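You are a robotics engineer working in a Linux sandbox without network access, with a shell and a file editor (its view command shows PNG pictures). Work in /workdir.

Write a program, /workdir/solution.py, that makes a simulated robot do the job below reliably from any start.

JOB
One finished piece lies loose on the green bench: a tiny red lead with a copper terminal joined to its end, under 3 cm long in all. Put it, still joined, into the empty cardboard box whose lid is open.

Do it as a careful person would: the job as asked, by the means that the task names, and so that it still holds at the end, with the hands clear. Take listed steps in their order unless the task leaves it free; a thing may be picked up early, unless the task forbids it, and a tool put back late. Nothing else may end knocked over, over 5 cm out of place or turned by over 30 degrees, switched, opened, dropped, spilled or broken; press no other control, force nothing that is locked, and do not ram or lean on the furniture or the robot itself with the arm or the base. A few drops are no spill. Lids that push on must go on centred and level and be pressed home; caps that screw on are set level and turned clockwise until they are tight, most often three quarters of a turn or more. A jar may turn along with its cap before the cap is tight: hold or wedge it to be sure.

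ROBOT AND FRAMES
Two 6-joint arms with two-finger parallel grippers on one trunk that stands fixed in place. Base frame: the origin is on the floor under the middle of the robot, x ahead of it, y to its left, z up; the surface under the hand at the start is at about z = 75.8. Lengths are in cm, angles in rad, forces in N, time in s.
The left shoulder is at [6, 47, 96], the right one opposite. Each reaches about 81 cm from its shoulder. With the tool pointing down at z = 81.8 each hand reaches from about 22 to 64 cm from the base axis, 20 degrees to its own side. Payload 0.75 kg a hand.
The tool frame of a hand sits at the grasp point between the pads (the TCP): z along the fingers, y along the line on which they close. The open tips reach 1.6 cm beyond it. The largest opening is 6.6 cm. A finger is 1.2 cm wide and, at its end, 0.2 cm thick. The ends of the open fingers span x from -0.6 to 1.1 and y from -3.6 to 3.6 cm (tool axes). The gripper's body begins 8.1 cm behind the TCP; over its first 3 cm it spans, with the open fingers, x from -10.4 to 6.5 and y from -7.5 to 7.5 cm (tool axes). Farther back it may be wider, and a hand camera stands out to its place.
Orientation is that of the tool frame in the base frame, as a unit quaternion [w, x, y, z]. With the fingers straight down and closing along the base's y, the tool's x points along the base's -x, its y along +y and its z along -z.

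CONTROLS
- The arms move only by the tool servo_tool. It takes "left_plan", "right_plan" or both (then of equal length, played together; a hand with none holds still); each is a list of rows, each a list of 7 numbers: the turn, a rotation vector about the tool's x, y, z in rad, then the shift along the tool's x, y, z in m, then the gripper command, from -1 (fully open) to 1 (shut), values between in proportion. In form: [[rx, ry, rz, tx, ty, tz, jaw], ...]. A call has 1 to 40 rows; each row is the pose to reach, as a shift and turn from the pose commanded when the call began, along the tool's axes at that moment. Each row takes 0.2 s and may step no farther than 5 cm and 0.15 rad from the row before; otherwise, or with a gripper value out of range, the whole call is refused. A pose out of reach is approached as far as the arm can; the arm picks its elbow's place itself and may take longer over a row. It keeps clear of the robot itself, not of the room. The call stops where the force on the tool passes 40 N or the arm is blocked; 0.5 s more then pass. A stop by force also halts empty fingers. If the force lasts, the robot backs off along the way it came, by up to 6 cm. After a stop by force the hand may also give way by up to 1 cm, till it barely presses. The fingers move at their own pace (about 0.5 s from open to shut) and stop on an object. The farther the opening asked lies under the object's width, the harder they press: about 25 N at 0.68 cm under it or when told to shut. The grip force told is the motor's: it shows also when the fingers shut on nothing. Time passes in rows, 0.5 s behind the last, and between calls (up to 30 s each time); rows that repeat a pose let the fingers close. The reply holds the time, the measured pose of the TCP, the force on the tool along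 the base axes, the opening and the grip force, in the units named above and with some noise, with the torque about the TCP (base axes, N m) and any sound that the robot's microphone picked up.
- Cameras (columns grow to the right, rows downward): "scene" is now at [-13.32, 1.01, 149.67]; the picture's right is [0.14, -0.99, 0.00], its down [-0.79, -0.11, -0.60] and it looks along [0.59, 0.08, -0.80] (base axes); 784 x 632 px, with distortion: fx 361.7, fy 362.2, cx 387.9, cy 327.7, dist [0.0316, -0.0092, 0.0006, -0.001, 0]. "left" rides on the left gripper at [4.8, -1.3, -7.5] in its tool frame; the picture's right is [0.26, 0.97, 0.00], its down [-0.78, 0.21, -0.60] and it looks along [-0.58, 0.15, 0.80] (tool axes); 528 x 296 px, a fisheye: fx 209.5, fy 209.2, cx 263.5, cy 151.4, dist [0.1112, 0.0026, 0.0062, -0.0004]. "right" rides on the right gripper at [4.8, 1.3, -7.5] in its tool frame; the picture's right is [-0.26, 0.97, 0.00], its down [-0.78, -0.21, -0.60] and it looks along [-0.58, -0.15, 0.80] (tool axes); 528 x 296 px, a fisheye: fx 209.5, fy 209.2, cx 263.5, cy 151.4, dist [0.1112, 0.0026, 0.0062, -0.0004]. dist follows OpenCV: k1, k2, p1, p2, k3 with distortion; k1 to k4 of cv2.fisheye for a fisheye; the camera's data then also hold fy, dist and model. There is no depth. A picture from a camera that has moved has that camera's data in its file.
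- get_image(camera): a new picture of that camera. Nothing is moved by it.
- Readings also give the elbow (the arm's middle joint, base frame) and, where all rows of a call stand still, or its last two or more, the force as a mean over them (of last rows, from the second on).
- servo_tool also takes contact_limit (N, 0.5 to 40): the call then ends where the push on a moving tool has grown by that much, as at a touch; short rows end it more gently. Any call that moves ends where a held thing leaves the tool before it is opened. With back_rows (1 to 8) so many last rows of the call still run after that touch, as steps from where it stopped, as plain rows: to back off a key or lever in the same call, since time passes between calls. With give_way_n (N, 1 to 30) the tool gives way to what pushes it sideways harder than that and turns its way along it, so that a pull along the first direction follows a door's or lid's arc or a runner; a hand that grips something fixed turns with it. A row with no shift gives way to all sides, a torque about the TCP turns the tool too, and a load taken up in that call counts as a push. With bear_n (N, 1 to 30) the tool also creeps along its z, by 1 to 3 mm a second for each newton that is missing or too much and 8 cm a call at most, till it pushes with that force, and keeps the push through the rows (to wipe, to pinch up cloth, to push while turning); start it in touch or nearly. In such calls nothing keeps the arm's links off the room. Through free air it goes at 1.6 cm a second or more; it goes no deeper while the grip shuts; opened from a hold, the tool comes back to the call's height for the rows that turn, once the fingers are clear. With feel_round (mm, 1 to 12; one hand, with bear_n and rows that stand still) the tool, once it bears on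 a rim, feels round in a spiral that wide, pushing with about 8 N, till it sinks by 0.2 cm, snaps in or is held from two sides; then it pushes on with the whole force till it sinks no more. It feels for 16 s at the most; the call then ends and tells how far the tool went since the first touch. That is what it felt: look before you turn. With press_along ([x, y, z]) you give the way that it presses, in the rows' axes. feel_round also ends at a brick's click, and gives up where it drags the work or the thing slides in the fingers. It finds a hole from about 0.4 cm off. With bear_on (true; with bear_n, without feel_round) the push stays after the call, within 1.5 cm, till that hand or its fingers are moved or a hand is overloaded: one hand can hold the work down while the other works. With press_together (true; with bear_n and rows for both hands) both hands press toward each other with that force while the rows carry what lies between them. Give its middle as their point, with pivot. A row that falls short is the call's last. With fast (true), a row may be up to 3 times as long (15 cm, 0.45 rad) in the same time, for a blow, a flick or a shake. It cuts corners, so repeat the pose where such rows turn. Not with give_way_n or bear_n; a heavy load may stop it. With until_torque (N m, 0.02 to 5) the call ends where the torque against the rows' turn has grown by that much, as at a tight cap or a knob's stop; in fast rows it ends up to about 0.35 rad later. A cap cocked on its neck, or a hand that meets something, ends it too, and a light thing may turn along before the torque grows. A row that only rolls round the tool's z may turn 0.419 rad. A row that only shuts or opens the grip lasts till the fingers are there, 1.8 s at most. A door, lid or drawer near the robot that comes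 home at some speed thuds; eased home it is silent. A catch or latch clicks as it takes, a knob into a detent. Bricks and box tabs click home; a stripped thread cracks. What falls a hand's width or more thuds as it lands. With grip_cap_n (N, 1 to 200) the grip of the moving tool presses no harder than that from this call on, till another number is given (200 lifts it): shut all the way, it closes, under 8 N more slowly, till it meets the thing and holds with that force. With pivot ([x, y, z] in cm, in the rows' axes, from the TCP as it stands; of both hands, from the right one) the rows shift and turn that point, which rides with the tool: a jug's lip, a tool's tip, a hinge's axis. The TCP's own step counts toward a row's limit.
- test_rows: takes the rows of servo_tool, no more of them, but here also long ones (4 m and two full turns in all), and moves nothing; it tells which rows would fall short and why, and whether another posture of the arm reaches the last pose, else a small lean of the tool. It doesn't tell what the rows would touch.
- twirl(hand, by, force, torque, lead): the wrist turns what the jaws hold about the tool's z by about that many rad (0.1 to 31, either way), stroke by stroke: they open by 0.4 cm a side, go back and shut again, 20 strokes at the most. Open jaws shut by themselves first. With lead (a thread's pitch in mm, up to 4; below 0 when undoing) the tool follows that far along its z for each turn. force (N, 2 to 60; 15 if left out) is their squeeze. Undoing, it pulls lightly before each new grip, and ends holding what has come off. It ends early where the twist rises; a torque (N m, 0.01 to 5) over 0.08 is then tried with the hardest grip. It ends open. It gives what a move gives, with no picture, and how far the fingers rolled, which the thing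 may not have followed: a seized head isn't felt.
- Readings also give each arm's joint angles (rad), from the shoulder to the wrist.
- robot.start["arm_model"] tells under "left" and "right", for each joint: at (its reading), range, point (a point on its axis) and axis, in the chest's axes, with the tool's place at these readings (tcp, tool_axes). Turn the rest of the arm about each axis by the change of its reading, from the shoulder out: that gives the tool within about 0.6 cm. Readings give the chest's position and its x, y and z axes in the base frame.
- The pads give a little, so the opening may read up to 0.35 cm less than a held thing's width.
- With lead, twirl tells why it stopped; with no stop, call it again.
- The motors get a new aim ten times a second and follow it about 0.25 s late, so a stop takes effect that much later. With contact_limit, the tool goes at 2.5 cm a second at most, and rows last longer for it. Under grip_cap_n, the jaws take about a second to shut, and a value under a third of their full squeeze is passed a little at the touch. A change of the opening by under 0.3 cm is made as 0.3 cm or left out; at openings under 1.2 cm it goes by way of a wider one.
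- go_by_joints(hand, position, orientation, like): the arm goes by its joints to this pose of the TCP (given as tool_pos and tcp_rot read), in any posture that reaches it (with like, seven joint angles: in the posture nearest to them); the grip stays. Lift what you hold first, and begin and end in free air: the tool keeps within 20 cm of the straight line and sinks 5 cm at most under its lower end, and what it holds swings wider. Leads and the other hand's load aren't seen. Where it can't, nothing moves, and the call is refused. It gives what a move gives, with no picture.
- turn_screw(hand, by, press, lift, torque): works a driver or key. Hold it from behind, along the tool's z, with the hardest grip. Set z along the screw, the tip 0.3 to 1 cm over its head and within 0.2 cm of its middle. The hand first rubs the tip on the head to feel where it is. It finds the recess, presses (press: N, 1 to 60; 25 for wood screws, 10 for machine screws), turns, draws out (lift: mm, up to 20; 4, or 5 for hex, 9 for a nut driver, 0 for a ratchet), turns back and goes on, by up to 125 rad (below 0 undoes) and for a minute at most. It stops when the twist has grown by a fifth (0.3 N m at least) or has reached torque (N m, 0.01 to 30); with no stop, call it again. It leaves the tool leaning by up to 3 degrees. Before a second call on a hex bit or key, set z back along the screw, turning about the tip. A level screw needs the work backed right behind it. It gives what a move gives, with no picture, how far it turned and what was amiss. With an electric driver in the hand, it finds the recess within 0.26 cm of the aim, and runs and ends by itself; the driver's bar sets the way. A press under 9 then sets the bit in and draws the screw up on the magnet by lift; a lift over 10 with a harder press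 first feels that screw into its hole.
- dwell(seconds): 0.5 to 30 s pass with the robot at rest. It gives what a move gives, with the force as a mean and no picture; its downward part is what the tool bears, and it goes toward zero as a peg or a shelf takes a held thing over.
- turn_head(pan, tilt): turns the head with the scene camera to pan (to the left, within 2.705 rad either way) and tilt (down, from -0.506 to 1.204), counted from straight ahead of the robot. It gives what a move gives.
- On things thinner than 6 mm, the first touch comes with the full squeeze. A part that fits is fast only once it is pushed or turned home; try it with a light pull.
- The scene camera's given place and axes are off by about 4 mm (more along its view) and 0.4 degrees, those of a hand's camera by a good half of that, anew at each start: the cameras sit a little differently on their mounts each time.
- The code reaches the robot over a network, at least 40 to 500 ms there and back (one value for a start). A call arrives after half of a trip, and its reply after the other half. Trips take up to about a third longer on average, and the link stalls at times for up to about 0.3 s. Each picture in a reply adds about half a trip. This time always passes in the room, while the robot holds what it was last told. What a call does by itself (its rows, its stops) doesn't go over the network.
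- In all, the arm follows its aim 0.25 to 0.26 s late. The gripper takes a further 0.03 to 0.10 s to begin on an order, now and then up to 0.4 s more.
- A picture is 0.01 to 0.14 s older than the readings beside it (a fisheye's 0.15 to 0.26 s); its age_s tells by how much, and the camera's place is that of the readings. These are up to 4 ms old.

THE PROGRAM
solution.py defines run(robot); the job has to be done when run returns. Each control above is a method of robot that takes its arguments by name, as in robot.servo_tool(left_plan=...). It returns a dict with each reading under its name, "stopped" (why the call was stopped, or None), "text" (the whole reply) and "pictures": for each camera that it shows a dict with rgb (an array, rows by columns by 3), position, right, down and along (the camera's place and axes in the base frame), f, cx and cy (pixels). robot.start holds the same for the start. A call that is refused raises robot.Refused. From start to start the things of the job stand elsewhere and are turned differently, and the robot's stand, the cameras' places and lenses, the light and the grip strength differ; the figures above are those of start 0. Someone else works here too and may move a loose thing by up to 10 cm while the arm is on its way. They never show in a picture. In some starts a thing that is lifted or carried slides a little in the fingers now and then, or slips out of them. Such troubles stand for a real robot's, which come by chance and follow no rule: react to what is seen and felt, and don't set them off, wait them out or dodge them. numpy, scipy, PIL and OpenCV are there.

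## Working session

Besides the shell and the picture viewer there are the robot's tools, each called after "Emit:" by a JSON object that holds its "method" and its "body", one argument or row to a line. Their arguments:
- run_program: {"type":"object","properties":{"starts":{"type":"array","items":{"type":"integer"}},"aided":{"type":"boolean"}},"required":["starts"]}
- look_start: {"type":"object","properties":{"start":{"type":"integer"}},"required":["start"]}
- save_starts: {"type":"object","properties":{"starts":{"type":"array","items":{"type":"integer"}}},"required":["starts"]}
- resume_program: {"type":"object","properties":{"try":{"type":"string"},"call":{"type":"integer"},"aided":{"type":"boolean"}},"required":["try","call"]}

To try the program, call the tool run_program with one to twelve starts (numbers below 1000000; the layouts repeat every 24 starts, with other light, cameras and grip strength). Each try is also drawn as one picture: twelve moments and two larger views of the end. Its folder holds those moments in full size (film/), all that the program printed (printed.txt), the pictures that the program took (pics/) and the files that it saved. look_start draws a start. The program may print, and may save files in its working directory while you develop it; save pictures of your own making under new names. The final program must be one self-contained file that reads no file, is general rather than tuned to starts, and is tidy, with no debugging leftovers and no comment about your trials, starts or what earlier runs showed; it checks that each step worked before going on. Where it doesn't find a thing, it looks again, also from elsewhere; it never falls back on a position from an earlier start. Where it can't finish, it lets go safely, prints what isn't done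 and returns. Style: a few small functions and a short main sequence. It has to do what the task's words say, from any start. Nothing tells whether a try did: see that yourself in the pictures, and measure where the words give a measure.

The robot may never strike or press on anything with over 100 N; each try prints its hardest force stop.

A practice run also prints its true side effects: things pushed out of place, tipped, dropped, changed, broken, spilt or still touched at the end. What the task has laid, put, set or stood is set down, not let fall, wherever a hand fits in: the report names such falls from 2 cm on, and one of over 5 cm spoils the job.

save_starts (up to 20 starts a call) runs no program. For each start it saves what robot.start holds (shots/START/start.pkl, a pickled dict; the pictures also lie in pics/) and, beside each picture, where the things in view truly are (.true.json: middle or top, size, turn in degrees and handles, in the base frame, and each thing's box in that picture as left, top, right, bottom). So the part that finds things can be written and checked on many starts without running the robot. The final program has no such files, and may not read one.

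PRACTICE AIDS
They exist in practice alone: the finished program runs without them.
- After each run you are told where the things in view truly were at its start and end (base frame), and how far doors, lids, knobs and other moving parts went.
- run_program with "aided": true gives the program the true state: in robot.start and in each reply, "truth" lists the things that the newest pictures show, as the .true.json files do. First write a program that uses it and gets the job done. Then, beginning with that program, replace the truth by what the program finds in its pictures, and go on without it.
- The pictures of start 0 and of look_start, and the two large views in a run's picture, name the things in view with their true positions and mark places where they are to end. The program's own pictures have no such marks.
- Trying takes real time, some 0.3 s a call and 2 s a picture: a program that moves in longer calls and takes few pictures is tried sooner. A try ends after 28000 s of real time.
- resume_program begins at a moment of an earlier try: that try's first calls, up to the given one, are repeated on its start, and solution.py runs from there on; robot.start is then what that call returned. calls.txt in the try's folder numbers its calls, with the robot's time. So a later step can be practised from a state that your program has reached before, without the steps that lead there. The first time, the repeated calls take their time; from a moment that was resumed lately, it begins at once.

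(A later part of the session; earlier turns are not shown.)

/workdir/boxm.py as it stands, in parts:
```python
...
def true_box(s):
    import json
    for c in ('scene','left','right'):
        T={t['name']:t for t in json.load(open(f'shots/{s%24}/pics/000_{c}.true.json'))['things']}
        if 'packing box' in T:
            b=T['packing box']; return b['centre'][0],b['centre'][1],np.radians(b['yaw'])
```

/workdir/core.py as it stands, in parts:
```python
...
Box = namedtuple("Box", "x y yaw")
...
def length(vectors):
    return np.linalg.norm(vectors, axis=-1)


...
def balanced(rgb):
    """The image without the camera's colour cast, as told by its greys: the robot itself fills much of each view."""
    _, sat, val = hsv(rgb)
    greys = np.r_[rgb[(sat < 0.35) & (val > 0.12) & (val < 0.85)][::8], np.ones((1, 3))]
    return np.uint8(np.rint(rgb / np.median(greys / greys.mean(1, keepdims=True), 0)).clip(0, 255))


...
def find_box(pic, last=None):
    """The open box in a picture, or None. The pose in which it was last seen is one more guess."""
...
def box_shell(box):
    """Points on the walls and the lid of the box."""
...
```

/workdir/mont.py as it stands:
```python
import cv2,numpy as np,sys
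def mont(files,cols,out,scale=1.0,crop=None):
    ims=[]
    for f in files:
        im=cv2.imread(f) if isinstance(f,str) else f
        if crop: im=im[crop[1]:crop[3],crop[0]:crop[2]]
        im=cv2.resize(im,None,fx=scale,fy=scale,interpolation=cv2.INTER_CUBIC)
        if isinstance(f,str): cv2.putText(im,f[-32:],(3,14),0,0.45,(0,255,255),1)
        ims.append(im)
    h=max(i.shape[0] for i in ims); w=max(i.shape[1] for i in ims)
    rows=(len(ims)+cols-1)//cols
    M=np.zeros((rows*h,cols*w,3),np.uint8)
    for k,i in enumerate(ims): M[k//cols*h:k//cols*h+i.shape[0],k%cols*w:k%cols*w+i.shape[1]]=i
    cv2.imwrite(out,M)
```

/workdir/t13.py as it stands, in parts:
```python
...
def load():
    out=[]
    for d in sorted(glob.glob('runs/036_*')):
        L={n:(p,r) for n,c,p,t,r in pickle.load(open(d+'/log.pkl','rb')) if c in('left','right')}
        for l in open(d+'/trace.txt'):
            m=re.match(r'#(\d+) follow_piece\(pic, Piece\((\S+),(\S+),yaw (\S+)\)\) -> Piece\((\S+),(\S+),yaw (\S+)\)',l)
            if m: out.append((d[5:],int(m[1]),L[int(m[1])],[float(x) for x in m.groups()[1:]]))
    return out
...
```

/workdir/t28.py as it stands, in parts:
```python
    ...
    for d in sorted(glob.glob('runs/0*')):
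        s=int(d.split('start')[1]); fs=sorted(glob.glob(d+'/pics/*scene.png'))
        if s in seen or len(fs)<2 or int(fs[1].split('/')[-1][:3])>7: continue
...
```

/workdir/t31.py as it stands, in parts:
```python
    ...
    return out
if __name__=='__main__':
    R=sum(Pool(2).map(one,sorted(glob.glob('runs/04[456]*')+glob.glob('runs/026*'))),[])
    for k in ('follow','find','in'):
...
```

```bash
cd /workdir && cp core.py solution.py; grep -v truth runs/048_start2022/trace.txt | awk -F'[# ]' '$2>=44' | cut -c1-230 | grep -v "clearance\|card_border" | head -48; ls runs/046_start2024/pics/*.png | xargs -n1 basename | sed 's/.png//; s/_right/r/; s/_scene/S/' | tr '\n' ' '
```

```text
#44 align_to_box(right, Box(52.33,2.52,325.3)) -> True err [-2.5 -2.5  5. ] [-0.81  0.43 -0.1 ] sd [0.8 0.8 0.5] [0.24 0.26 0.18]
#44 plan_release(right, Box(52.33,2.52,325.3)) -> [[ 52.41   2.32  77.51 -35.1   20.   -16.5 ], 3.15] 
#45 move(right, [ 49.01  -1.79  88.5  -35.1   20.   -16.5 ]) -> True off [-0.1  -0.07  2.17  0.2   1.4  -1.1 ] F [-18.8, -16.7, -1.0] d 54.3 gap 0.36/8.6 t 61.6
#46 move(right, [ 49.01  -1.79  88.5  -35.1   20.   -16.5 ]) -> True off [ 0.1   0.11  0.09 -0.1   0.5   0.  ] F [-19.7, -18.4, -2.6] d 54.5 gap 0.36/8.4 t 62.7
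#46 settle(right, [ 52.41   2.32  77.51 -35.1   20.   -16.5 ], 12.50, 0.80) -> True 
#47 align_to_box(right, Box(52.33,2.52,325.3)) -> True err [-2.5 -2.6  5.1] [-0.79  0.47 -0.13] sd [0.9 0.8 0.5] [0.18 0.19 0.14]
#48 move(right, [ 50.4   -0.11  84.   -35.1   20.   -16.5 ]) -> True off [ 0.25 -0.19  0.03 -0.1  -0.1  -0.  ] F [-20.8, -20.9, 0.8] d 55.9 gap 0.36/8.4 t 64.6
#48 settle(right, [ 52.41   2.32  77.51 -35.1   20.   -16.5 ], 8.00, 0.40) -> True 
#49 align_to_box(right, Box(52.33,2.52,325.3)) -> True err [-2.6 -2.3  5.2] [-0.74  0.46 -0.16] sd [0.8 0.8 0.3] [0.04 0.04 0.11]
#50 move(right, [ 51.17   0.83  81.5  -35.1   20.   -16.5 ]) -> True off [-0.02  0.01 -0.04 -0.   -0.4   0.2 ] F [-21.2, -22.4, 2.0] d 56.8 gap 0.36/8.7 t 66.2
#50 settle(right, [ 52.41   2.32  77.51 -35.1   20.   -16.5 ], 5.50, 0.40) -> True 
#51 move(right, [ 51.79   1.57  79.51 -35.1   20.   -16.5 ]) -> True off [-0.03 -0.05 -0.01 -0.   -0.   -0.2 ] F [-21.5, -21.7, 4.5] d 57.4 gap 0.36/8.3 t 67.3
#51 settle(right, [ 52.41   2.32  77.51 -35.1   20.   -16.5 ], 3.51, 0.40) -> True 
#52 move(right, [ 52.41   2.32  77.51 -35.1   20.   -16.5 ]) -> True off [ 0.21  0.17  0.07 -0.1   0.3  -0.2 ] F [-25.7, -25.8, 3.5] d 58.5 gap 0.36/8.1 t 69.1
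#53 set_fingers(right, 1.30) -> None at [ 52.58   2.52  77.52 -35.3   20.2  -16.6 ] gap 1.37/0.1
#53 let_go(right, [ 52.41   2.32  77.51 -35.1   20.   -16.5 ]) -> True 
#53 put_in_box(right, Box(52.33,2.52,325.3)) -> True 
#54 move(right, [ 53.07   3.01  80.26 -35.3   21.8  -18.2 ]) -> True off [-0.33 -0.44 -2.37  0.1  -1.7   1.4 ] F [10.2, 9.1, -4.9] d 58.6 gap 1.37/0.0 t 72.0
#55 move(right, [ 50.25  -0.31  85.   -35.3   20.2  -16.6 ]) -> False off [ 2.23  2.65 -6.47  0.    0.2  -0.4 ] F [-23.6, -23.4, 2.3] d 58.2 gap 1.37/0.1 t 73.2
#56 move(right, [ 52.94   2.79  81.25 -35.3   22.1  -18.6 ]) -> True off [-0.14 -0.26 -2.03  0.1  -1.5   1.2 ] F [16.5, 15.1, -4.0] d 58.5 gap 1.37/0.1 t 74.3
#57 move(right, [ 50.25  -0.31  85.   -35.3   20.2  -16.6 ]) -> False off [ 2.31  2.6  -5.37 -0.    0.7  -1.  ] F [-24.3, -24.5, 2.4] d 58.0 gap 1.37/0.0 t 75.5
#58 move(right, [ 52.99   2.71  82.35 -35.3   22.5  -19.2 ]) -> True off [-0.16 -0.31 -2.07  0.1  -1.5   1.1 ] F [-1.7, -3.0, -4.1] d 58.2 gap 1.37/0.0 t 76.4
#59 move(right, [ 50.25  -0.31  85.   -35.3   20.2  -16.6 ]) -> True off [-0.13  0.25 -0.49 -0.4  -0.2  -0.  ] F [20.8, 22.4, -4.1] d 55.6 gap 1.37/0.0 t 78.4
#60 shows_piece_inside(pic, Box(52.33,2.52,325.3)) -> True 
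#60 deliver(right, [left, right], Box(52.42,2.51,325.5)) -> True 
#61 move(right, [ 50.41   0.23  87.1  -35.7   21.7  -18.3 ]) -> True off [-0.05 -0.18 -0.23  0.2  -0.2   0.4 ] F [6.5, 6.9, -6.5] d 55.5 gap 1.94/0.0 t 80.2
#62 move(right, [ 47.48  -3.25  93.   -35.7   20.   -16.6 ]) -> True off [ 0.11  0.23  0.42  0.1   0.6  -0.5 ] F [18.3, 20.8, -0.8] d 53.5 gap 1.94/0.0 t 82.4
#63 move(right, [ 23.   -40.89 106.     0.     0.     0.  ]) -> True off [ 0.11 -0.19  0.69  0.1   1.8  -1.2 ] F [10.7, 3.7, 6.1] d 37.3 gap 1.94/0.1 t 85.5
000_left 000r 000S 005S 009S 010r 012S 013r 015S 016r 018r 019r 021r 024r 029r 035r 036r 039r 042r 047r 053r 054r 057r 060r 065r 071r 072r 075r 078r 083r 089r 090r 094r 097r 102r 107r 108r 112r 114r 119r 125r 126r 130r 133r 138r 145S 147r 149r 152r 161r 
```

```bash
cd /workdir && diff core_v10.py core.py | grep '^>' | cut -c3-; awk 'length>120' core.py; grep -n -i "start\b\|truth\|open(\|debug\|trial" core.py; python - <<'E'
import ast,re
s=open('core.py').read(); t=ast.parse(s)
names=[n.name for n in ast.walk(t) if isinstance(n,ast.FunctionDef)]+[x.id for n in t.body if isinstance(n,ast.Assign) for x in ast.walk(n.targets[0]) if isinstance(x,ast.Name)]
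print('unused:',[n for n in names if len(re.findall(r'\b'+n+r'\b',s))<2])
E
cmp core.py solution.py && echo same
```

```text
# Along the piece from the middle of its red sleeve: where the hand grips it, and the terminal's end.
GRIP_AT, TERMINAL_END = -0.25, 1.7
def balanced(rgb):
    """The image without the camera's colour cast, as told by its greys: the robot itself fills much of each view."""
    _, sat, val = hsv(rgb)
    greys = np.r_[rgb[(sat < 0.35) & (val > 0.12) & (val < 0.85)][::8], np.ones((1, 3))]
    return np.uint8(np.rint(rgb / np.median(greys / greys.mean(1, keepdims=True), 0)).clip(0, 255))


    pic = robot.get_image(camera=camera)["pictures"][camera]
    return {**pic, "rgb": balanced(pic["rgb"])}
    return np.where(sat > 0.2, (hue > 35) & (hue < 100) & (val > 0.35), val > 0.84)
    whole_bench = cv2.morphologyEx(bench, cv2.MORPH_CLOSE, square(140))  # wooden floors have the colour of card
    likely = sample(pic, whole_bench, middles[None]) * sample(pic, card, middles[None] + [0, 0, RIM])
    middles = middles[likely[0] > 0.5]
def own_card(pic, card, box):
    """Those patches of a mask of card that lie about where the box should show, without the cartons around it."""
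    count, labels = cv2.connectedComponents(np.uint8(card))
    rows, cols = np.indices(card.shape)[:, ::3, ::3].reshape(2, -1)
    misses = outline_misses(box, pic["position"], rays(pic, np.c_[cols, rows]))
    votes = np.bincount(labels[rows, cols], np.sign(0.04 - misses) * (misses < 0.2), count)
    return card & (votes > 0)[labels]


def card_border(pic, box=None):
    """Rays through the pixels that are halfway up a step from bench to card: any card, or that of this box."""
    red, card = np.float32(rgb[..., 0]), own_card(pic, is_card(rgb), box) if box else is_card(rgb)
                        for mask in (card, is_bench(rgb))], 0)
        if match > max(best_match, 0.6 * np.sum(misses(values) < 8 * pixel)):
        border, pixel = card_border(self.corrected(raw, self.error), box) @ turn(self.error[:3]), 1 / raw["f"]
def grip_spot(piece):
    return np.r_[piece.place[:2], BENCH_Z] + GRIP_AT * yaw_turn(piece.yaw)[:, 0]
        raised = np.maximum(LEAST_DIP + hand_axes(poses)[..., 2] @ yaw_turn(piece.yaw)[:, 0], 0)
    return (grip_spot(piece) - arm.pose()[:3]) @ yaw_turn(piece.yaw) * [1, 1, 0]
        aim = grasp[:3] + yaw_turn(piece.yaw) @ allowance
356:        self.readings = robot.start
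408:        start = self.pose()
409:        travel = max(length(goal[:3] - start[:3]), 32 * length(goal[3:] - start[3:]))
412:            return all(self.move(pose, step, rest) for pose in ((start + goal) / 2, goal))
413:        path = np.r_[np.linspace(start, goal, count + 1)[1:], np.tile(goal, (rest, 1))]
unused: ['__init__']
same
```

```bash
cd /workdir && cat > t32.py <<'E'
import glob,geo,numpy as np,boxm,core,core_v10 as old
from core import *
from multiprocessing import Pool
def one(a):
    f,s,use=a; raw=geo.load(f); T=Box(*boxm.true_box(s)); last=T if use else None
    r=[]
    for m,p in ((old,raw),(core,{**raw,'rgb':balanced(raw['rgb'])})):
        b=m.find_box(p,last); r.append(round(float(length(box_shell(b)-box_shell(T)).max()),1) if b else -1)
    return f,r
if __name__=='__main__':
    S=[(f,int(d.split('start')[1]),True) for d in sorted(glob.glob('runs/04[456]*')) for f in sorted(glob.glob(d+'/pics/*scene.png'))[2:7]]
    H=[(f'shots/{s}/pics/000_{c}.png',s,False) for s in range(24) for c in ('left','right')]
    for name,X in (('scene',S),('hand',H)):
        R=Pool(2).map(one,X); E=np.array([r for f,r in R]); lim=2.5 if name=='scene' else 6
        print(name,len(E),'none',(E<0).sum(0),'ok',((E>=0)&(E<lim)).sum(0),'far',(E>=lim).sum(0))
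        print([(f.replace('runs/','').replace('/pics','')[:-4],r) for f,r in R if max(r)>=lim or (r[0]>=0)!=(r[1]>=0)])
E
OMP_NUM_THREADS=1 OPENBLAS_NUM_THREADS=1 timeout 570 python t32.py
```

```text
scene 148 none [0 0] ok [142 142] far [6 6]
[('045_start1028/014_scene', [6.1, 3.7]), ('045_start1028/020_scene', [10.6, 10.6]), ('045_start1028/023_scene', [10.5, 10.6]), ('046_start2021/013_scene', [6.6, 6.6]), ('046_start2021/019_scene', [6.6, 6.6]), ('046_start2021/021_scene', [6.6, 6.6])]
hand 48 none [18 19] ok [25 27] far [5 2]
[('shots/16/000_right', [34.6, 0.9]), ('shots/17/000_right', [33.7, 2.7]), ('shots/19/000_right', [39.2, 39.1]), ('shots/20/000_left', [30.9, -1]), ('shots/22/000_left', [0.5, 37.3]), ('shots/22/000_right', [34.0, 1.8])]
```

Emit:
{"method": "run_program", "body": {
  "starts": [3000,3001,3002,3003,3004,3005,3006,3007,3008,3009,3010,3011]
}}

```text
start 3000: the program ran to its end; ended at 58 s after 47 calls; force stops 0; side effects: none; picture: runs/049_start3000/film.png
truly, at the start (base frame, cm): packing box middle [42.7, 19.5, 79.2], turned -12.0 degrees; packing box lid middle [45.6, 33.5, 86.4], turned to 150.0 degrees (shut 0.0, open 150.0); parts scale tare button middle [58.4, 5.5, 77.9], slid to -0.0 (shut 0.0, open 0.2); power bank middle [35.5, 37.0, 77.1], turned -98.0 degrees; parts scoop middle [66.0, -15.0, 77.6], turned 0.0 degrees; earphone cord middle [46.1, 36.2, 76.1]; used blue glove middle [46.7, 47.0, 81.3]
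truly, at the end (base frame, cm): joined copper terminal middle [41.5, 19.9, 76.7], turned -2.0 degrees; packing box middle [42.7, 19.5, 79.2], turned -12.0 degrees; packing box lid middle [45.6, 33.5, 86.4], turned to 150.0 degrees (shut 0.0, open 150.0); power bank middle [35.5, 37.0, 77.1], turned -98.0 degrees; earphone middle [39.3, 46.2, 76.7], turned -85.0 degrees; used blue glove middle [46.7, 47.0, 81.3]; teal scrap pail middle [46.4, 47.4, 81.3], turned -90.0 degrees; tea bottle cap middle [53.3, 60.7, 93.3], turned -162.0 degrees; earphone cord middle [46.1, 36.2, 76.1]; phone middle [40.6, 59.8, 76.4], turned -102.0 degrees; joined red lead middle [42.6, 19.9, 76.6], turned -2.0 degrees; tea bottle middle [53.3, 60.7, 85.0], turned -162.0 degrees
truly, parts that move: packing box lid turns from 0 (shut) to 150 (open) degrees: 150 at the start, 150 to 150 on the way, 150 at the end; parts scale tare button slides from 0 (shut) to 2 (open) mm: -0 at the start, -0 to -0 on the way, -0 at the end
The piece lies in the box.

start 3001: the program ran to its end; ended at 66 s after 59 calls; force stops 0; side effects: none; picture: runs/049_start3001/film.png
truly, at the start (base frame, cm): packing box middle [37.4, 8.5, 79.2], turned -6.0 degrees; packing box lid middle [39.0, 22.7, 86.4], turned to 150.0 degrees (shut 0.0, open 150.0); power bank middle [30.5, 32.0, 77.1], turned -98.0 degrees; earphone cord middle [41.1, 31.2, 76.1]; parts scale tare button middle [53.4, 0.5, 77.9], slid to -0.0 (shut 0.0, open 0.2); earphone jack middle [51.6, 25.0, 76.3], turned -90.0 degrees; used blue glove middle [41.7, 42.0, 81.3]; teal scrap pail middle [41.4, 42.4, 81.3], turned -90.0 degrees; earphone middle [34.3, 41.2, 76.7], turned -85.0 degrees; parts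 scoop middle [61.0, -20.0, 77.6], turned 0.0 degrees; parts scale middle [62.0, 6.0, 76.9], turned -90.0 degrees; tea bottle cap middle [48.3, 55.7, 93.3], turned -162.0 degrees
truly, at the end (base frame, cm): packing box middle [37.4, 8.5, 79.2], turned -6.0 degrees; used blue glove middle [41.7, 42.0, 81.3]; packing box lid middle [39.0, 22.7, 86.4], turned to 150.0 degrees (shut 0.0, open 150.0); tea bottle cap middle [48.3, 55.7, 93.3], turned -162.0 degrees; power bank middle [30.5, 32.0, 77.1], turned -98.0 degrees; teal scrap pail middle [41.4, 42.4, 81.3], turned -90.0 degrees; earphone middle [34.3, 41.2, 76.7], turned -85.0 degrees; phone middle [35.6, 54.8, 76.4], turned -102.0 degrees; earphone cord middle [41.1, 31.2, 76.1]; tea bottle middle [48.3, 55.7, 85.0], turned -162.0 degrees; earphone jack middle [51.6, 25.0, 76.3], turned -90.0 degrees
truly, parts that move: packing box lid turns from 0 (shut) to 150 (open) degrees: 150 at the start, 150 to 150 on the way, 150 at the end; parts scale tare button slides from 0 (shut) to 2 (open) mm: -0 at the start, -0 to -0 on the way, -0 at the end
The piece lies in the box.

start 3002: the program ran to its end; ended at 113 s after 79 calls; force stops 0; side effects: none; picture: runs/049_start3002/film.png
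truly, at the start (base frame, cm): joined copper terminal middle [27.0, -10.0, 76.3], turned 0.0 degrees; packing box middle [35.0, 4.9, 79.2], turned -89.0 degrees; packing box lid middle [49.3, 5.1, 86.4], turned to 150.0 degrees (shut 0.0, open 150.0); joined red lead middle [28.1, -9.9, 76.2], turned 0.0 degrees; parts scale tare button middle [48.4, 0.5, 77.9], slid to -0.0 (shut 0.0, open 0.2); earphone jack middle [46.6, 25.0, 76.3], turned -90.0 degrees; earphone cord middle [36.1, 31.2, 76.1]; parts scale middle [57.0, 6.0, 76.9], turned -90.0 degrees; parts scoop middle [56.0, -20.0, 77.6], turned 0.0 degrees; power bank middle [25.5, 32.0, 77.1], turned -98.0 degrees; used blue glove middle [36.7, 42.0, 81.3]; teal scrap pail middle [36.4, 42.4, 81.3], turned -90.0 degrees; earphone middle [29.3, 41.2, 76.7], turned -85.0 degrees
truly, at the end (base frame, cm): joined copper terminal middle [32.7, 3.2, 76.7], turned 82.0 degrees; packing box middle [35.0, 4.9, 79.2], turned -89.0 degrees; tea bottle cap middle [43.3, 55.7, 93.3], turned -162.0 degrees; used blue glove middle [36.7, 42.0, 81.3]; teal scrap pail middle [36.4, 42.4, 81.3], turned -90.0 degrees; earphone middle [29.3, 41.2, 76.7], turned -85.0 degrees; power bank middle [25.5, 32.0, 77.1], turned -98.0 degrees; tea bottle middle [43.3, 55.7, 85.0], turned -162.0 degrees; phone middle [30.6, 54.8, 76.4], turned -102.0 degrees; earphone cord middle [36.1, 31.2, 76.1]; earphone jack middle [46.6, 25.0, 76.3], turned -90.0 degrees
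truly, parts that move: packing box lid turns from 0 (shut) to 150 (open) degrees: 150 at the start, 150 to 150 on the way, 150 at the end; parts scale tare button slides from 0 (shut) to 2 (open) mm: -0 at the start, -0 to -0 on the way, -0 at the end
The piece lies in the box.

start 3003: the program ran to its end; ended at 67 s after 46 calls; force stops 0; side effects: none; picture: runs/049_start3003/film.png
truly, at the start (base frame, cm): joined copper terminal middle [32.0, -5.0, 76.3], turned 0.0 degrees; packing box middle [42.0, 6.4, 79.2], turned -171.0 degrees; packing box lid middle [44.2, -7.7, 86.4], turned to 150.0 degrees (shut 0.0, open 150.0); joined red lead middle [33.1, -4.9, 76.2], turned 0.0 degrees; power bank middle [30.5, 37.0, 77.1], turned -98.0 degrees; earphone cord middle [41.1, 36.2, 76.1]; earphone jack middle [51.6, 30.0, 76.3], turned -90.0 degrees; used blue glove middle [41.7, 47.0, 81.3]; parts scale tare button middle [53.4, 5.5, 77.9], slid to -0.0 (shut 0.0, open 0.2); teal scrap pail middle [41.4, 47.4, 81.3], turned -90.0 degrees; earphone middle [34.3, 46.2, 76.7], turned -85.0 degrees; parts scale middle [62.0, 11.0, 76.9], turned -90.0 degrees; parts scoop middle [61.0, -15.0, 77.6], turned 0.0 degrees; tea bottle cap middle [48.3, 60.7, 93.3], turned -162.0 degrees
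truly, at the end (base frame, cm): joined copper terminal middle [40.4, 5.6, 76.7], turned 9.0 degrees; packing box middle [42.0, 6.4, 79.2], turned -171.0 degrees; power bank middle [30.5, 37.0, 77.1], turned -98.0 degrees; used blue glove middle [41.7, 47.0, 81.3]; teal scrap pail middle [41.4, 47.4, 81.3], turned -90.0 degrees; earphone middle [34.3, 46.2, 76.7], turned -85.0 degrees; tea bottle cap middle [48.3, 60.7, 93.3], turned -162.0 degrees; earphone cord middle [41.1, 36.2, 76.1]; phone middle [35.6, 59.8, 76.4], turned -102.0 degrees; tea bottle middle [48.3, 60.7, 85.0], turned -162.0 degrees; earphone jack middle [51.6, 30.0, 76.3], turned -90.0 degrees; packing box lid middle [44.2, -7.7, 86.4], turned to 150.0 degrees (shut 0.0, open 150.0)
truly, parts that move: packing box lid turns from 0 (shut) to 150 (open) degrees: 150 at the start, 150 to 150 on the way, 150 at the end; parts scale tare button slides from 0 (shut) to 2 (open) mm: -0 at the start, -0 to -0 on the way, -0 at the end
The piece lies in the box.

start 3004: the program ran to its end; ended at 59 s after 47 calls; force stops 0; side effects: none; picture: runs/049_start3004/film.png
truly, at the start (base frame, cm): packing box middle [29.9, 2.8, 79.2], turned 19.0 degrees; packing box lid middle [25.2, 16.3, 86.4], turned to 150.0 degrees (shut 0.0, open 150.0); power bank middle [30.5, 27.0, 77.1], turned -98.0 degrees; earphone cord middle [41.1, 26.2, 76.1]; parts scale tare button middle [53.4, -4.5, 77.9], slid to -0.0 (shut 0.0, open 0.2); earphone jack middle [51.6, 20.0, 76.3], turned -90.0 degrees; used blue glove middle [41.7, 37.0, 81.3]; teal scrap pail middle [41.4, 37.4, 81.3], turned -90.0 degrees; earphone middle [34.3, 36.2, 76.7], turned -85.0 degrees
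truly, at the end (base frame, cm): packing box middle [29.9, 2.8, 79.2], turned 19.0 degrees; tea bottle cap middle [48.3, 50.7, 93.3], turned -162.0 degrees; used blue glove middle [41.7, 37.0, 81.3]; teal scrap pail middle [41.4, 37.4, 81.3], turned -90.0 degrees; packing box lid middle [25.2, 16.3, 86.4], turned to 150.0 degrees (shut 0.0, open 150.0); earphone middle [34.3, 36.2, 76.7], turned -85.0 degrees; power bank middle [30.5, 27.0, 77.1], turned -98.0 degrees; phone middle [35.6, 49.8, 76.4], turned -102.0 degrees; tea bottle middle [48.3, 50.7, 85.0], turned -162.0 degrees; earphone cord middle [41.1, 26.2, 76.1]; nipper handle middle [32.9, 68.3, 76.5], turned to -0.0 degrees (shut 0.0, open 13.0); blue wire nippers middle [33.4, 72.0, 76.5], turned -90.0 degrees
truly, parts that move: packing box lid turns from 0 (shut) to 150 (open) degrees: 150 at the start, 150 to 150 on the way, 150 at the end; parts scale tare button slides from 0 (shut) to 2 (open) mm: -0 at the start, -0 to -0 on the way, -0 at the end; nipper handle turns from 0 (shut) to 13 (open) degrees: -0 at the start, -0 to -0 on the way, -0 at the end
The piece lies in the box.

start 3005: the program ran to its end; ended at 80 s after 62 calls; force stops 0; side effects: none; picture: runs/049_start3005/film.png
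truly, at the start (base frame, cm): packing box middle [38.2, 1.3, 79.2], turned 62.0 degrees; packing box lid middle [25.6, 7.9, 86.4], turned to 150.0 degrees (shut 0.0, open 150.0); power bank middle [35.5, 32.0, 77.1], turned -98.0 degrees; earphone cord middle [46.1, 31.2, 76.1]; parts scoop middle [66.0, -20.0, 77.6], turned 0.0 degrees; parts scale tare button middle [58.4, 0.5, 77.9], slid to -0.0 (shut 0.0, open 0.2); earphone jack middle [56.6, 25.0, 76.3], turned -90.0 degrees; used blue glove middle [46.7, 42.0, 81.3]; earphone middle [39.3, 41.2, 76.7], turned -85.0 degrees; teal scrap pail middle [46.4, 42.4, 81.3], turned -90.0 degrees; parts scale middle [67.0, 6.0, 76.9], turned -90.0 degrees
truly, at the end (base frame, cm): packing box middle [38.2, 1.3, 79.2], turned 62.0 degrees; power bank middle [35.5, 32.0, 77.1], turned -98.0 degrees; earphone middle [39.3, 41.2, 76.7], turned -85.0 degrees; used blue glove middle [46.7, 42.0, 81.3]; teal scrap pail middle [46.4, 42.4, 81.3], turned -90.0 degrees; tea bottle cap middle [53.3, 55.7, 93.3], turned -162.0 degrees; phone middle [40.6, 54.8, 76.4], turned -102.0 degrees; packing box lid middle [25.6, 7.9, 86.4], turned to 150.0 degrees (shut 0.0, open 150.0); earphone cord middle [46.1, 31.2, 76.1]; tea bottle middle [53.3, 55.7, 85.0], turned -162.0 degrees
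truly, parts that move: packing box lid turns from 0 (shut) to 150 (open) degrees: 150 at the start, 150 to 150 on the way, 150 at the end; parts scale tare button slides from 0 (shut) to 2 (open) mm: -0 at the start, -0 to -0 on the way, -0 at the end
The piece lies in the box.

start 3006: the program ran to its end; ended at 63 s after 50 calls; force stops 1, the hardest at 40 N; side effects: none; picture: runs/049_start3006/film.png
truly, at the start (base frame, cm): packing box middle [53.0, 1.9, 79.2], turned -35.0 degrees; parts scoop middle [57.3, -36.1, 77.6], turned -45.0 degrees; parts scale tare button middle [66.4, -16.2, 77.9], slid to -0.0 (shut 0.0, open 0.2); packing box lid middle [61.1, 13.6, 86.4], turned to 150.0 degrees (shut 0.0, open 150.0); parts scale middle [76.4, -18.4, 76.9], turned -135.0 degrees
truly, at the end (base frame, cm): packing box middle [53.0, 1.9, 79.2], turned -35.0 degrees
truly, parts that move: parts scale tare button slides from 0 (shut) to 2 (open) mm: -0 at the start, -0 to -0 on the way, -0 at the end; packing box lid turns from 0 (shut) to 150 (open) degrees: 150 at the start, 150 to 150 on the way, 150 at the end
The piece lies in the box.

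start 3007: the program ran to its end; ended at 78 s after 61 calls; force stops 0; side effects: none; picture: runs/049_start3007/film.png
truly, at the start (base frame, cm): joined copper terminal middle [32.0, -10.0, 76.3], turned 0.0 degrees; packing box middle [32.8, 13.1, 79.2], turned -40.0 degrees; packing box lid middle [41.9, 24.1, 86.4], turned to 150.0 degrees (shut 0.0, open 150.0); joined red lead middle [33.1, -9.9, 76.2], turned 0.0 degrees; power bank middle [30.5, 32.0, 77.1], turned -98.0 degrees; parts scale tare button middle [53.4, 0.5, 77.9], slid to -0.0 (shut 0.0, open 0.2); earphone cord middle [41.1, 31.2, 76.1]; earphone jack middle [51.6, 25.0, 76.3], turned -90.0 degrees; used blue glove middle [41.7, 42.0, 81.3]; teal scrap pail middle [41.4, 42.4, 81.3], turned -90.0 degrees; earphone middle [34.3, 41.2, 76.7], turned -85.0 degrees; parts scoop middle [61.0, -20.0, 77.6], turned 0.0 degrees; parts scale middle [62.0, 6.0, 76.9], turned -90.0 degrees
truly, at the end (base frame, cm): joined copper terminal middle [31.6, 13.6, 76.7], turned -44.0 degrees; packing box middle [32.8, 13.1, 79.2], turned -40.0 degrees; used blue glove middle [41.7, 42.0, 81.3]; tea bottle cap middle [48.3, 55.7, 93.3], turned -162.0 degrees; power bank middle [30.5, 32.0, 77.1], turned -98.0 degrees; teal scrap pail middle [41.4, 42.4, 81.3], turned -90.0 degrees; packing box lid middle [41.9, 24.1, 86.4], turned to 150.0 degrees (shut 0.0, open 150.0); earphone middle [34.3, 41.2, 76.7], turned -85.0 degrees; phone middle [35.6, 54.8, 76.4], turned -102.0 degrees; earphone cord middle [41.1, 31.2, 76.1]; tea bottle middle [48.3, 55.7, 85.0], turned -162.0 degrees; joined red lead middle [32.4, 12.9, 76.6], turned -44.0 degrees; earphone jack middle [51.6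, 25.0, 76.3], turned -90.0 degrees
truly, parts that move: packing box lid turns from 0 (shut) to 150 (open) degrees: 150 at the start, 150 to 150 on the way, 150 at the end; parts scale tare button slides from 0 (shut) to 2 (open) mm: -0 at the start, -0 to -0 on the way, -0 at the end
The piece lies in the box.

start 3008: the program ran to its end; ended at 66 s after 48 calls; force stops 0; side effects: none; picture: runs/049_start3008/film.png
truly, at the start (base frame, cm): packing box middle [40.5, 1.7, 79.2], turned -137.0 degrees; packing box lid middle [50.3, -8.7, 86.4], turned to 150.0 degrees (shut 0.0, open 150.0); power bank middle [35.5, 27.0, 77.1], turned -98.0 degrees; earphone cord middle [46.1, 26.2, 76.1]; used blue glove middle [46.7, 37.0, 81.3]; earphone middle [39.3, 36.2, 76.7], turned -85.0 degrees; teal scrap pail middle [46.4, 37.4, 81.3], turned -90.0 degrees
truly, at the end (base frame, cm): packing box middle [40.5, 1.7, 79.2], turned -137.0 degrees; tea bottle cap middle [53.3, 50.7, 93.3], turned -162.0 degrees; earphone middle [39.3, 36.2, 76.7], turned -85.0 degrees; used blue glove middle [46.7, 37.0, 81.3]; teal scrap pail middle [46.4, 37.4, 81.3], turned -90.0 degrees; power bank middle [35.5, 27.0, 77.1], turned -98.0 degrees; phone middle [40.6, 49.8, 76.4], turned -102.0 degrees; tea bottle middle [53.3, 50.7, 85.0], turned -162.0 degrees; earphone cord middle [46.1, 26.2, 76.1]; nipper handle middle [37.9, 68.3, 76.5], turned to -0.0 degrees (shut 0.0, open 13.0)
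truly, parts that move: packing box lid turns from 0 (shut) to 150 (open) degrees: 150 at the start, 150 to 150 on the way, 150 at the end; nipper handle turns from 0 (shut) to 13 (open) degrees: -0 at the start, -0 to -0 on the way, -0 at the end; parts scale tare button slides from 0 (shut) to 2 (open) mm: -0 at the start, -0 to -0 on the way, -0 at the end
The piece lies in the box.

start 3009: the program ran to its end; ended at 81 s after 63 calls; force stops 0; side effects: none; picture: runs/049_start3009/film.png
truly, at the start (base frame, cm): packing box middle [38.1, 6.7, 79.2], turned 7.0 degrees; packing box lid middle [36.4, 20.9, 86.4], turned to 150.0 degrees (shut 0.0, open 150.0); power bank middle [30.5, 37.0, 77.1], turned -98.0 degrees; earphone cord middle [41.1, 36.2, 76.1]; parts scale tare button middle [53.4, 5.5, 77.9], slid to -0.0 (shut 0.0, open 0.2); used blue glove middle [41.7, 47.0, 81.3]; teal scrap pail middle [41.4, 47.4, 81.3], turned -90.0 degrees; earphone middle [34.3, 46.2, 76.7], turned -85.0 degrees; parts scale middle [62.0, 11.0, 76.9], turned -90.0 degrees
truly, at the end (base frame, cm): joined copper terminal middle [36.5, 6.1, 76.7], turned 6.0 degrees; packing box middle [38.1, 6.7, 79.2], turned 7.0 degrees; power bank middle [30.5, 37.0, 77.1], turned -98.0 degrees; used blue glove middle [41.7, 47.0, 81.3]; packing box lid middle [36.4, 20.9, 86.4], turned to 150.0 degrees (shut 0.0, open 150.0); teal scrap pail middle [41.4, 47.4, 81.3], turned -90.0 degrees; earphone middle [34.3, 46.2, 76.7], turned -85.0 degrees; tea bottle cap middle [48.3, 60.7, 93.3], turned -162.0 degrees; earphone cord middle [41.1, 36.2, 76.1]; phone middle [35.6, 59.8, 76.4], turned -102.0 degrees; tea bottle middle [48.3, 60.7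, 85.0], turned -162.0 degrees; earphone jack middle [51.6, 30.0, 76.3], turned -90.0 degrees
truly, parts that move: packing box lid turns from 0 (shut) to 150 (open) degrees: 150 at the start, 150 to 150 on the way, 150 at the end; parts scale tare button slides from 0 (shut) to 2 (open) mm: -0 at the start, -0 to -0 on the way, -0 at the end
The piece lies in the box.

start 3010: the program ran to its end; ended at 64 s after 46 calls; force stops 0; side effects: none; picture: runs/049_start3010/film.png
truly, at the start (base frame, cm): packing box middle [31.6, 5.7, 79.2], turned -82.0 degrees; packing box lid middle [45.7, 7.7, 86.4], turned to 150.0 degrees (shut 0.0, open 150.0); parts scale tare button middle [48.4, 0.5, 77.9], slid to -0.0 (shut 0.0, open 0.2); power bank middle [25.5, 32.0, 77.1], turned -98.0 degrees; parts scoop middle [56.0, -20.0, 77.6], turned 0.0 degrees; earphone cord middle [36.1, 31.2, 76.1]; earphone jack middle [46.6, 25.0, 76.3], turned -90.0 degrees; parts scale middle [57.0, 6.0, 76.9], turned -90.0 degrees; used blue glove middle [36.7, 42.0, 81.3]
truly, at the end (base frame, cm): packing box middle [31.6, 5.7, 79.2], turned -82.0 degrees; tea bottle cap middle [43.3, 55.7, 93.3], turned -162.0 degrees; used blue glove middle [36.7, 42.0, 81.3]; teal scrap pail middle [36.4, 42.4, 81.3], turned -90.0 degrees; earphone middle [29.3, 41.2, 76.7], turned -85.0 degrees; power bank middle [25.5, 32.0, 77.1], turned -98.0 degrees; tea bottle middle [43.3, 55.7, 85.0], turned -162.0 degrees; phone middle [30.6, 54.8, 76.4], turned -102.0 degrees; earphone cord middle [36.1, 31.2, 76.1]; earphone jack middle [46.6, 25.0, 76.3], turned -90.0 degrees
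truly, parts that move: packing box lid turns from 0 (shut) to 150 (open) degrees: 150 at the start, 150 to 150 on the way, 150 at the end; parts scale tare button slides from 0 (shut) to 2 (open) mm: -0 at the start, -0 to -0 on the way, -0 at the end
The piece lies in the box.

start 3011: the program ran to its end; ended at 212 s after 169 calls; force stops 0; side effects: none; picture: runs/049_start3011/film.png
truly, at the start (base frame, cm): joined copper terminal middle [32.0, -15.0, 76.3], turned 0.0 degrees; packing box middle [34.4, 13.2, 79.2], turned -89.0 degrees; packing box lid middle [48.7, 13.6, 86.4], turned to 150.0 degrees (shut 0.0, open 150.0); joined red lead middle [33.1, -14.9, 76.2], turned 0.0 degrees; power bank middle [30.5, 27.0, 77.1], turned -98.0 degrees; earphone cord middle [41.1, 26.2, 76.1]; parts scale tare button middle [53.4, -4.5, 77.9], slid to -0.0 (shut 0.0, open 0.2); used blue glove middle [41.7, 37.0, 81.3]; teal scrap pail middle [41.4, 37.4, 81.3], turned -90.0 degrees; earphone middle [34.3, 36.2, 76.7], turned -85.0 degrees; parts scoop middle [61.0, -25.0, 77.6], turned 0.0 degrees; parts scale middle [62.0, 1.0, 76.9], turned -90.0 degrees; tea bottle cap middle [48.3, 50.7, 93.3], turned -162.0 degrees; tea bottle middle [48.3, 50.7, 85.0], turned -162.0 degrees
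truly, at the end (base frame, cm): joined copper terminal middle [33.0, 14.6, 76.7], turned -96.0 degrees; packing box middle [34.4, 13.2, 79.2], turned -89.0 degrees; tea bottle cap middle [48.3, 50.7, 93.3], turned -162.0 degrees; used blue glove middle [41.7, 37.0, 81.3]; teal scrap pail middle [41.4, 37.4, 81.3], turned -90.0 degrees; earphone middle [34.3, 36.2, 76.7], turned -85.0 degrees; power bank middle [30.5, 27.0, 77.1], turned -98.0 degrees; phone middle [35.6, 49.8, 76.4], turned -102.0 degrees; tea bottle middle [48.3, 50.7, 85.0], turned -162.0 degrees; earphone cord middle [41.1, 26.2, 76.1]; joined red lead middle [32.9, 13.5, 76.6], turned -96.0 degrees; nipper handle middle [32.9, 68.3, 76.5], turned to -0.0 degrees (shut 0.0, open 13.0); packing box lid middle [48.7, 13.6, 86.4], turned to 150.0 degrees (shut 0.0, open 150.0)
truly, parts that move: packing box lid turns from 0 (shut) to 150 (open) degrees: 150 at the start, 150 to 150 on the way, 150 at the end; parts scale tare button slides from 0 (shut) to 2 (open) mm: -0 at the start, -0 to -0 on the way, -0 at the end; nipper handle turns from 0 (shut) to 13 (open) degrees: -0 at the start, -0 to -0 on the way, -0 at the end
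The piece lies in the box.
```

```bash
cd /workdir && cmp core.py solution.py && echo same && python zoomlast.py 049; cat zoomlast.py; ls
```

```text
same
import glob,cv2,sys,numpy as np
from mont import mont
ims=[]
for d in sorted(glob.glob(f'runs/{sys.argv[1]}_*')):
    f=sorted(f for f in glob.glob(d+'/pics/*.png') if 'scene' not in f)[-1]
    im=cv2.imread(f); b=cv2.GaussianBlur(np.float32(im),(0,0),1.2); bg=np.float32(cv2.medianBlur(im,21))
    sc=(b[...,2]/(b[...,1]+10)-bg[...,2]/(bg[...,1]+10))*(bg[...,1]>80)*(bg[...,2]>bg[...,1]); sc[150:]=0; sc[:,:180]=0; sc[:,350:]=0
    y,x=np.unravel_index(sc.argmax(),sc.shape); y=max(y,34); x=max(x,25)
    c=cv2.resize(im[y-34:y+26,x-25:x+25],None,fx=4,fy=4,interpolation=cv2.INTER_CUBIC); cv2.putText(c,d[-4:],(3,14),0,0.5,(0,0,0),1); ims.append(c)
mont(ims,6,'v/zoom.png')
boxm.py
boxpics.pkl
cases.pkl
chk.py
core.py
core_v1.py
core_v10.py
core_v11.py
core_v12.py
core_v2.py
core_v3.py
core_v4.py
core_v5.py
core_v6.py
core_v7.py
core_v8.py
core_v9.py
debug_tail.py
exp10_tail.py
exp2_tail.py
exp3_tail.py
exp4_tail.py
exp5_tail.py
exp6_tail.py
exp7_tail.py
exp8_tail.py
exp9_tail.py
exp_grip_tail.py
explore_head.py
geo.py
mont.py
part_piece.py
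part_plan.py
part_vision.py
pics
plan1.py
plan10.py
plan2.py
plan5.py
plan6.py
plan7.py
plan9.py
res_tail.py
runs
shots
solution.py
start0
summ.py
surveys.pkl
t1.py
t10.py
t11.py
t12.py
t13.py
t14.py
t15.py
t16.py
t17.py
t18.py
t19.py
t2.py
t20.py
t21.py
t22.py
t23.py
t24.py
t25.pkl
t25.py
t26.py
t27.py
t28.py
t29.py
t3.out
t3.py
t30.py
t31.py
t32.py
t4.pkl
t4.py
t5.py
t6.py
t7.py
t8.py
t9.py
t_box.py
t_calls.py
t_dbg.py
t_fp.py
t_h.py
t_inbox.py
t_piece.py
t_plan.py
t_plan2.py
t_scene.py
t_tip.py
v
v1.py
v2.py
v_exp.py
v_log.py
vis.py
zoomlast.py
```

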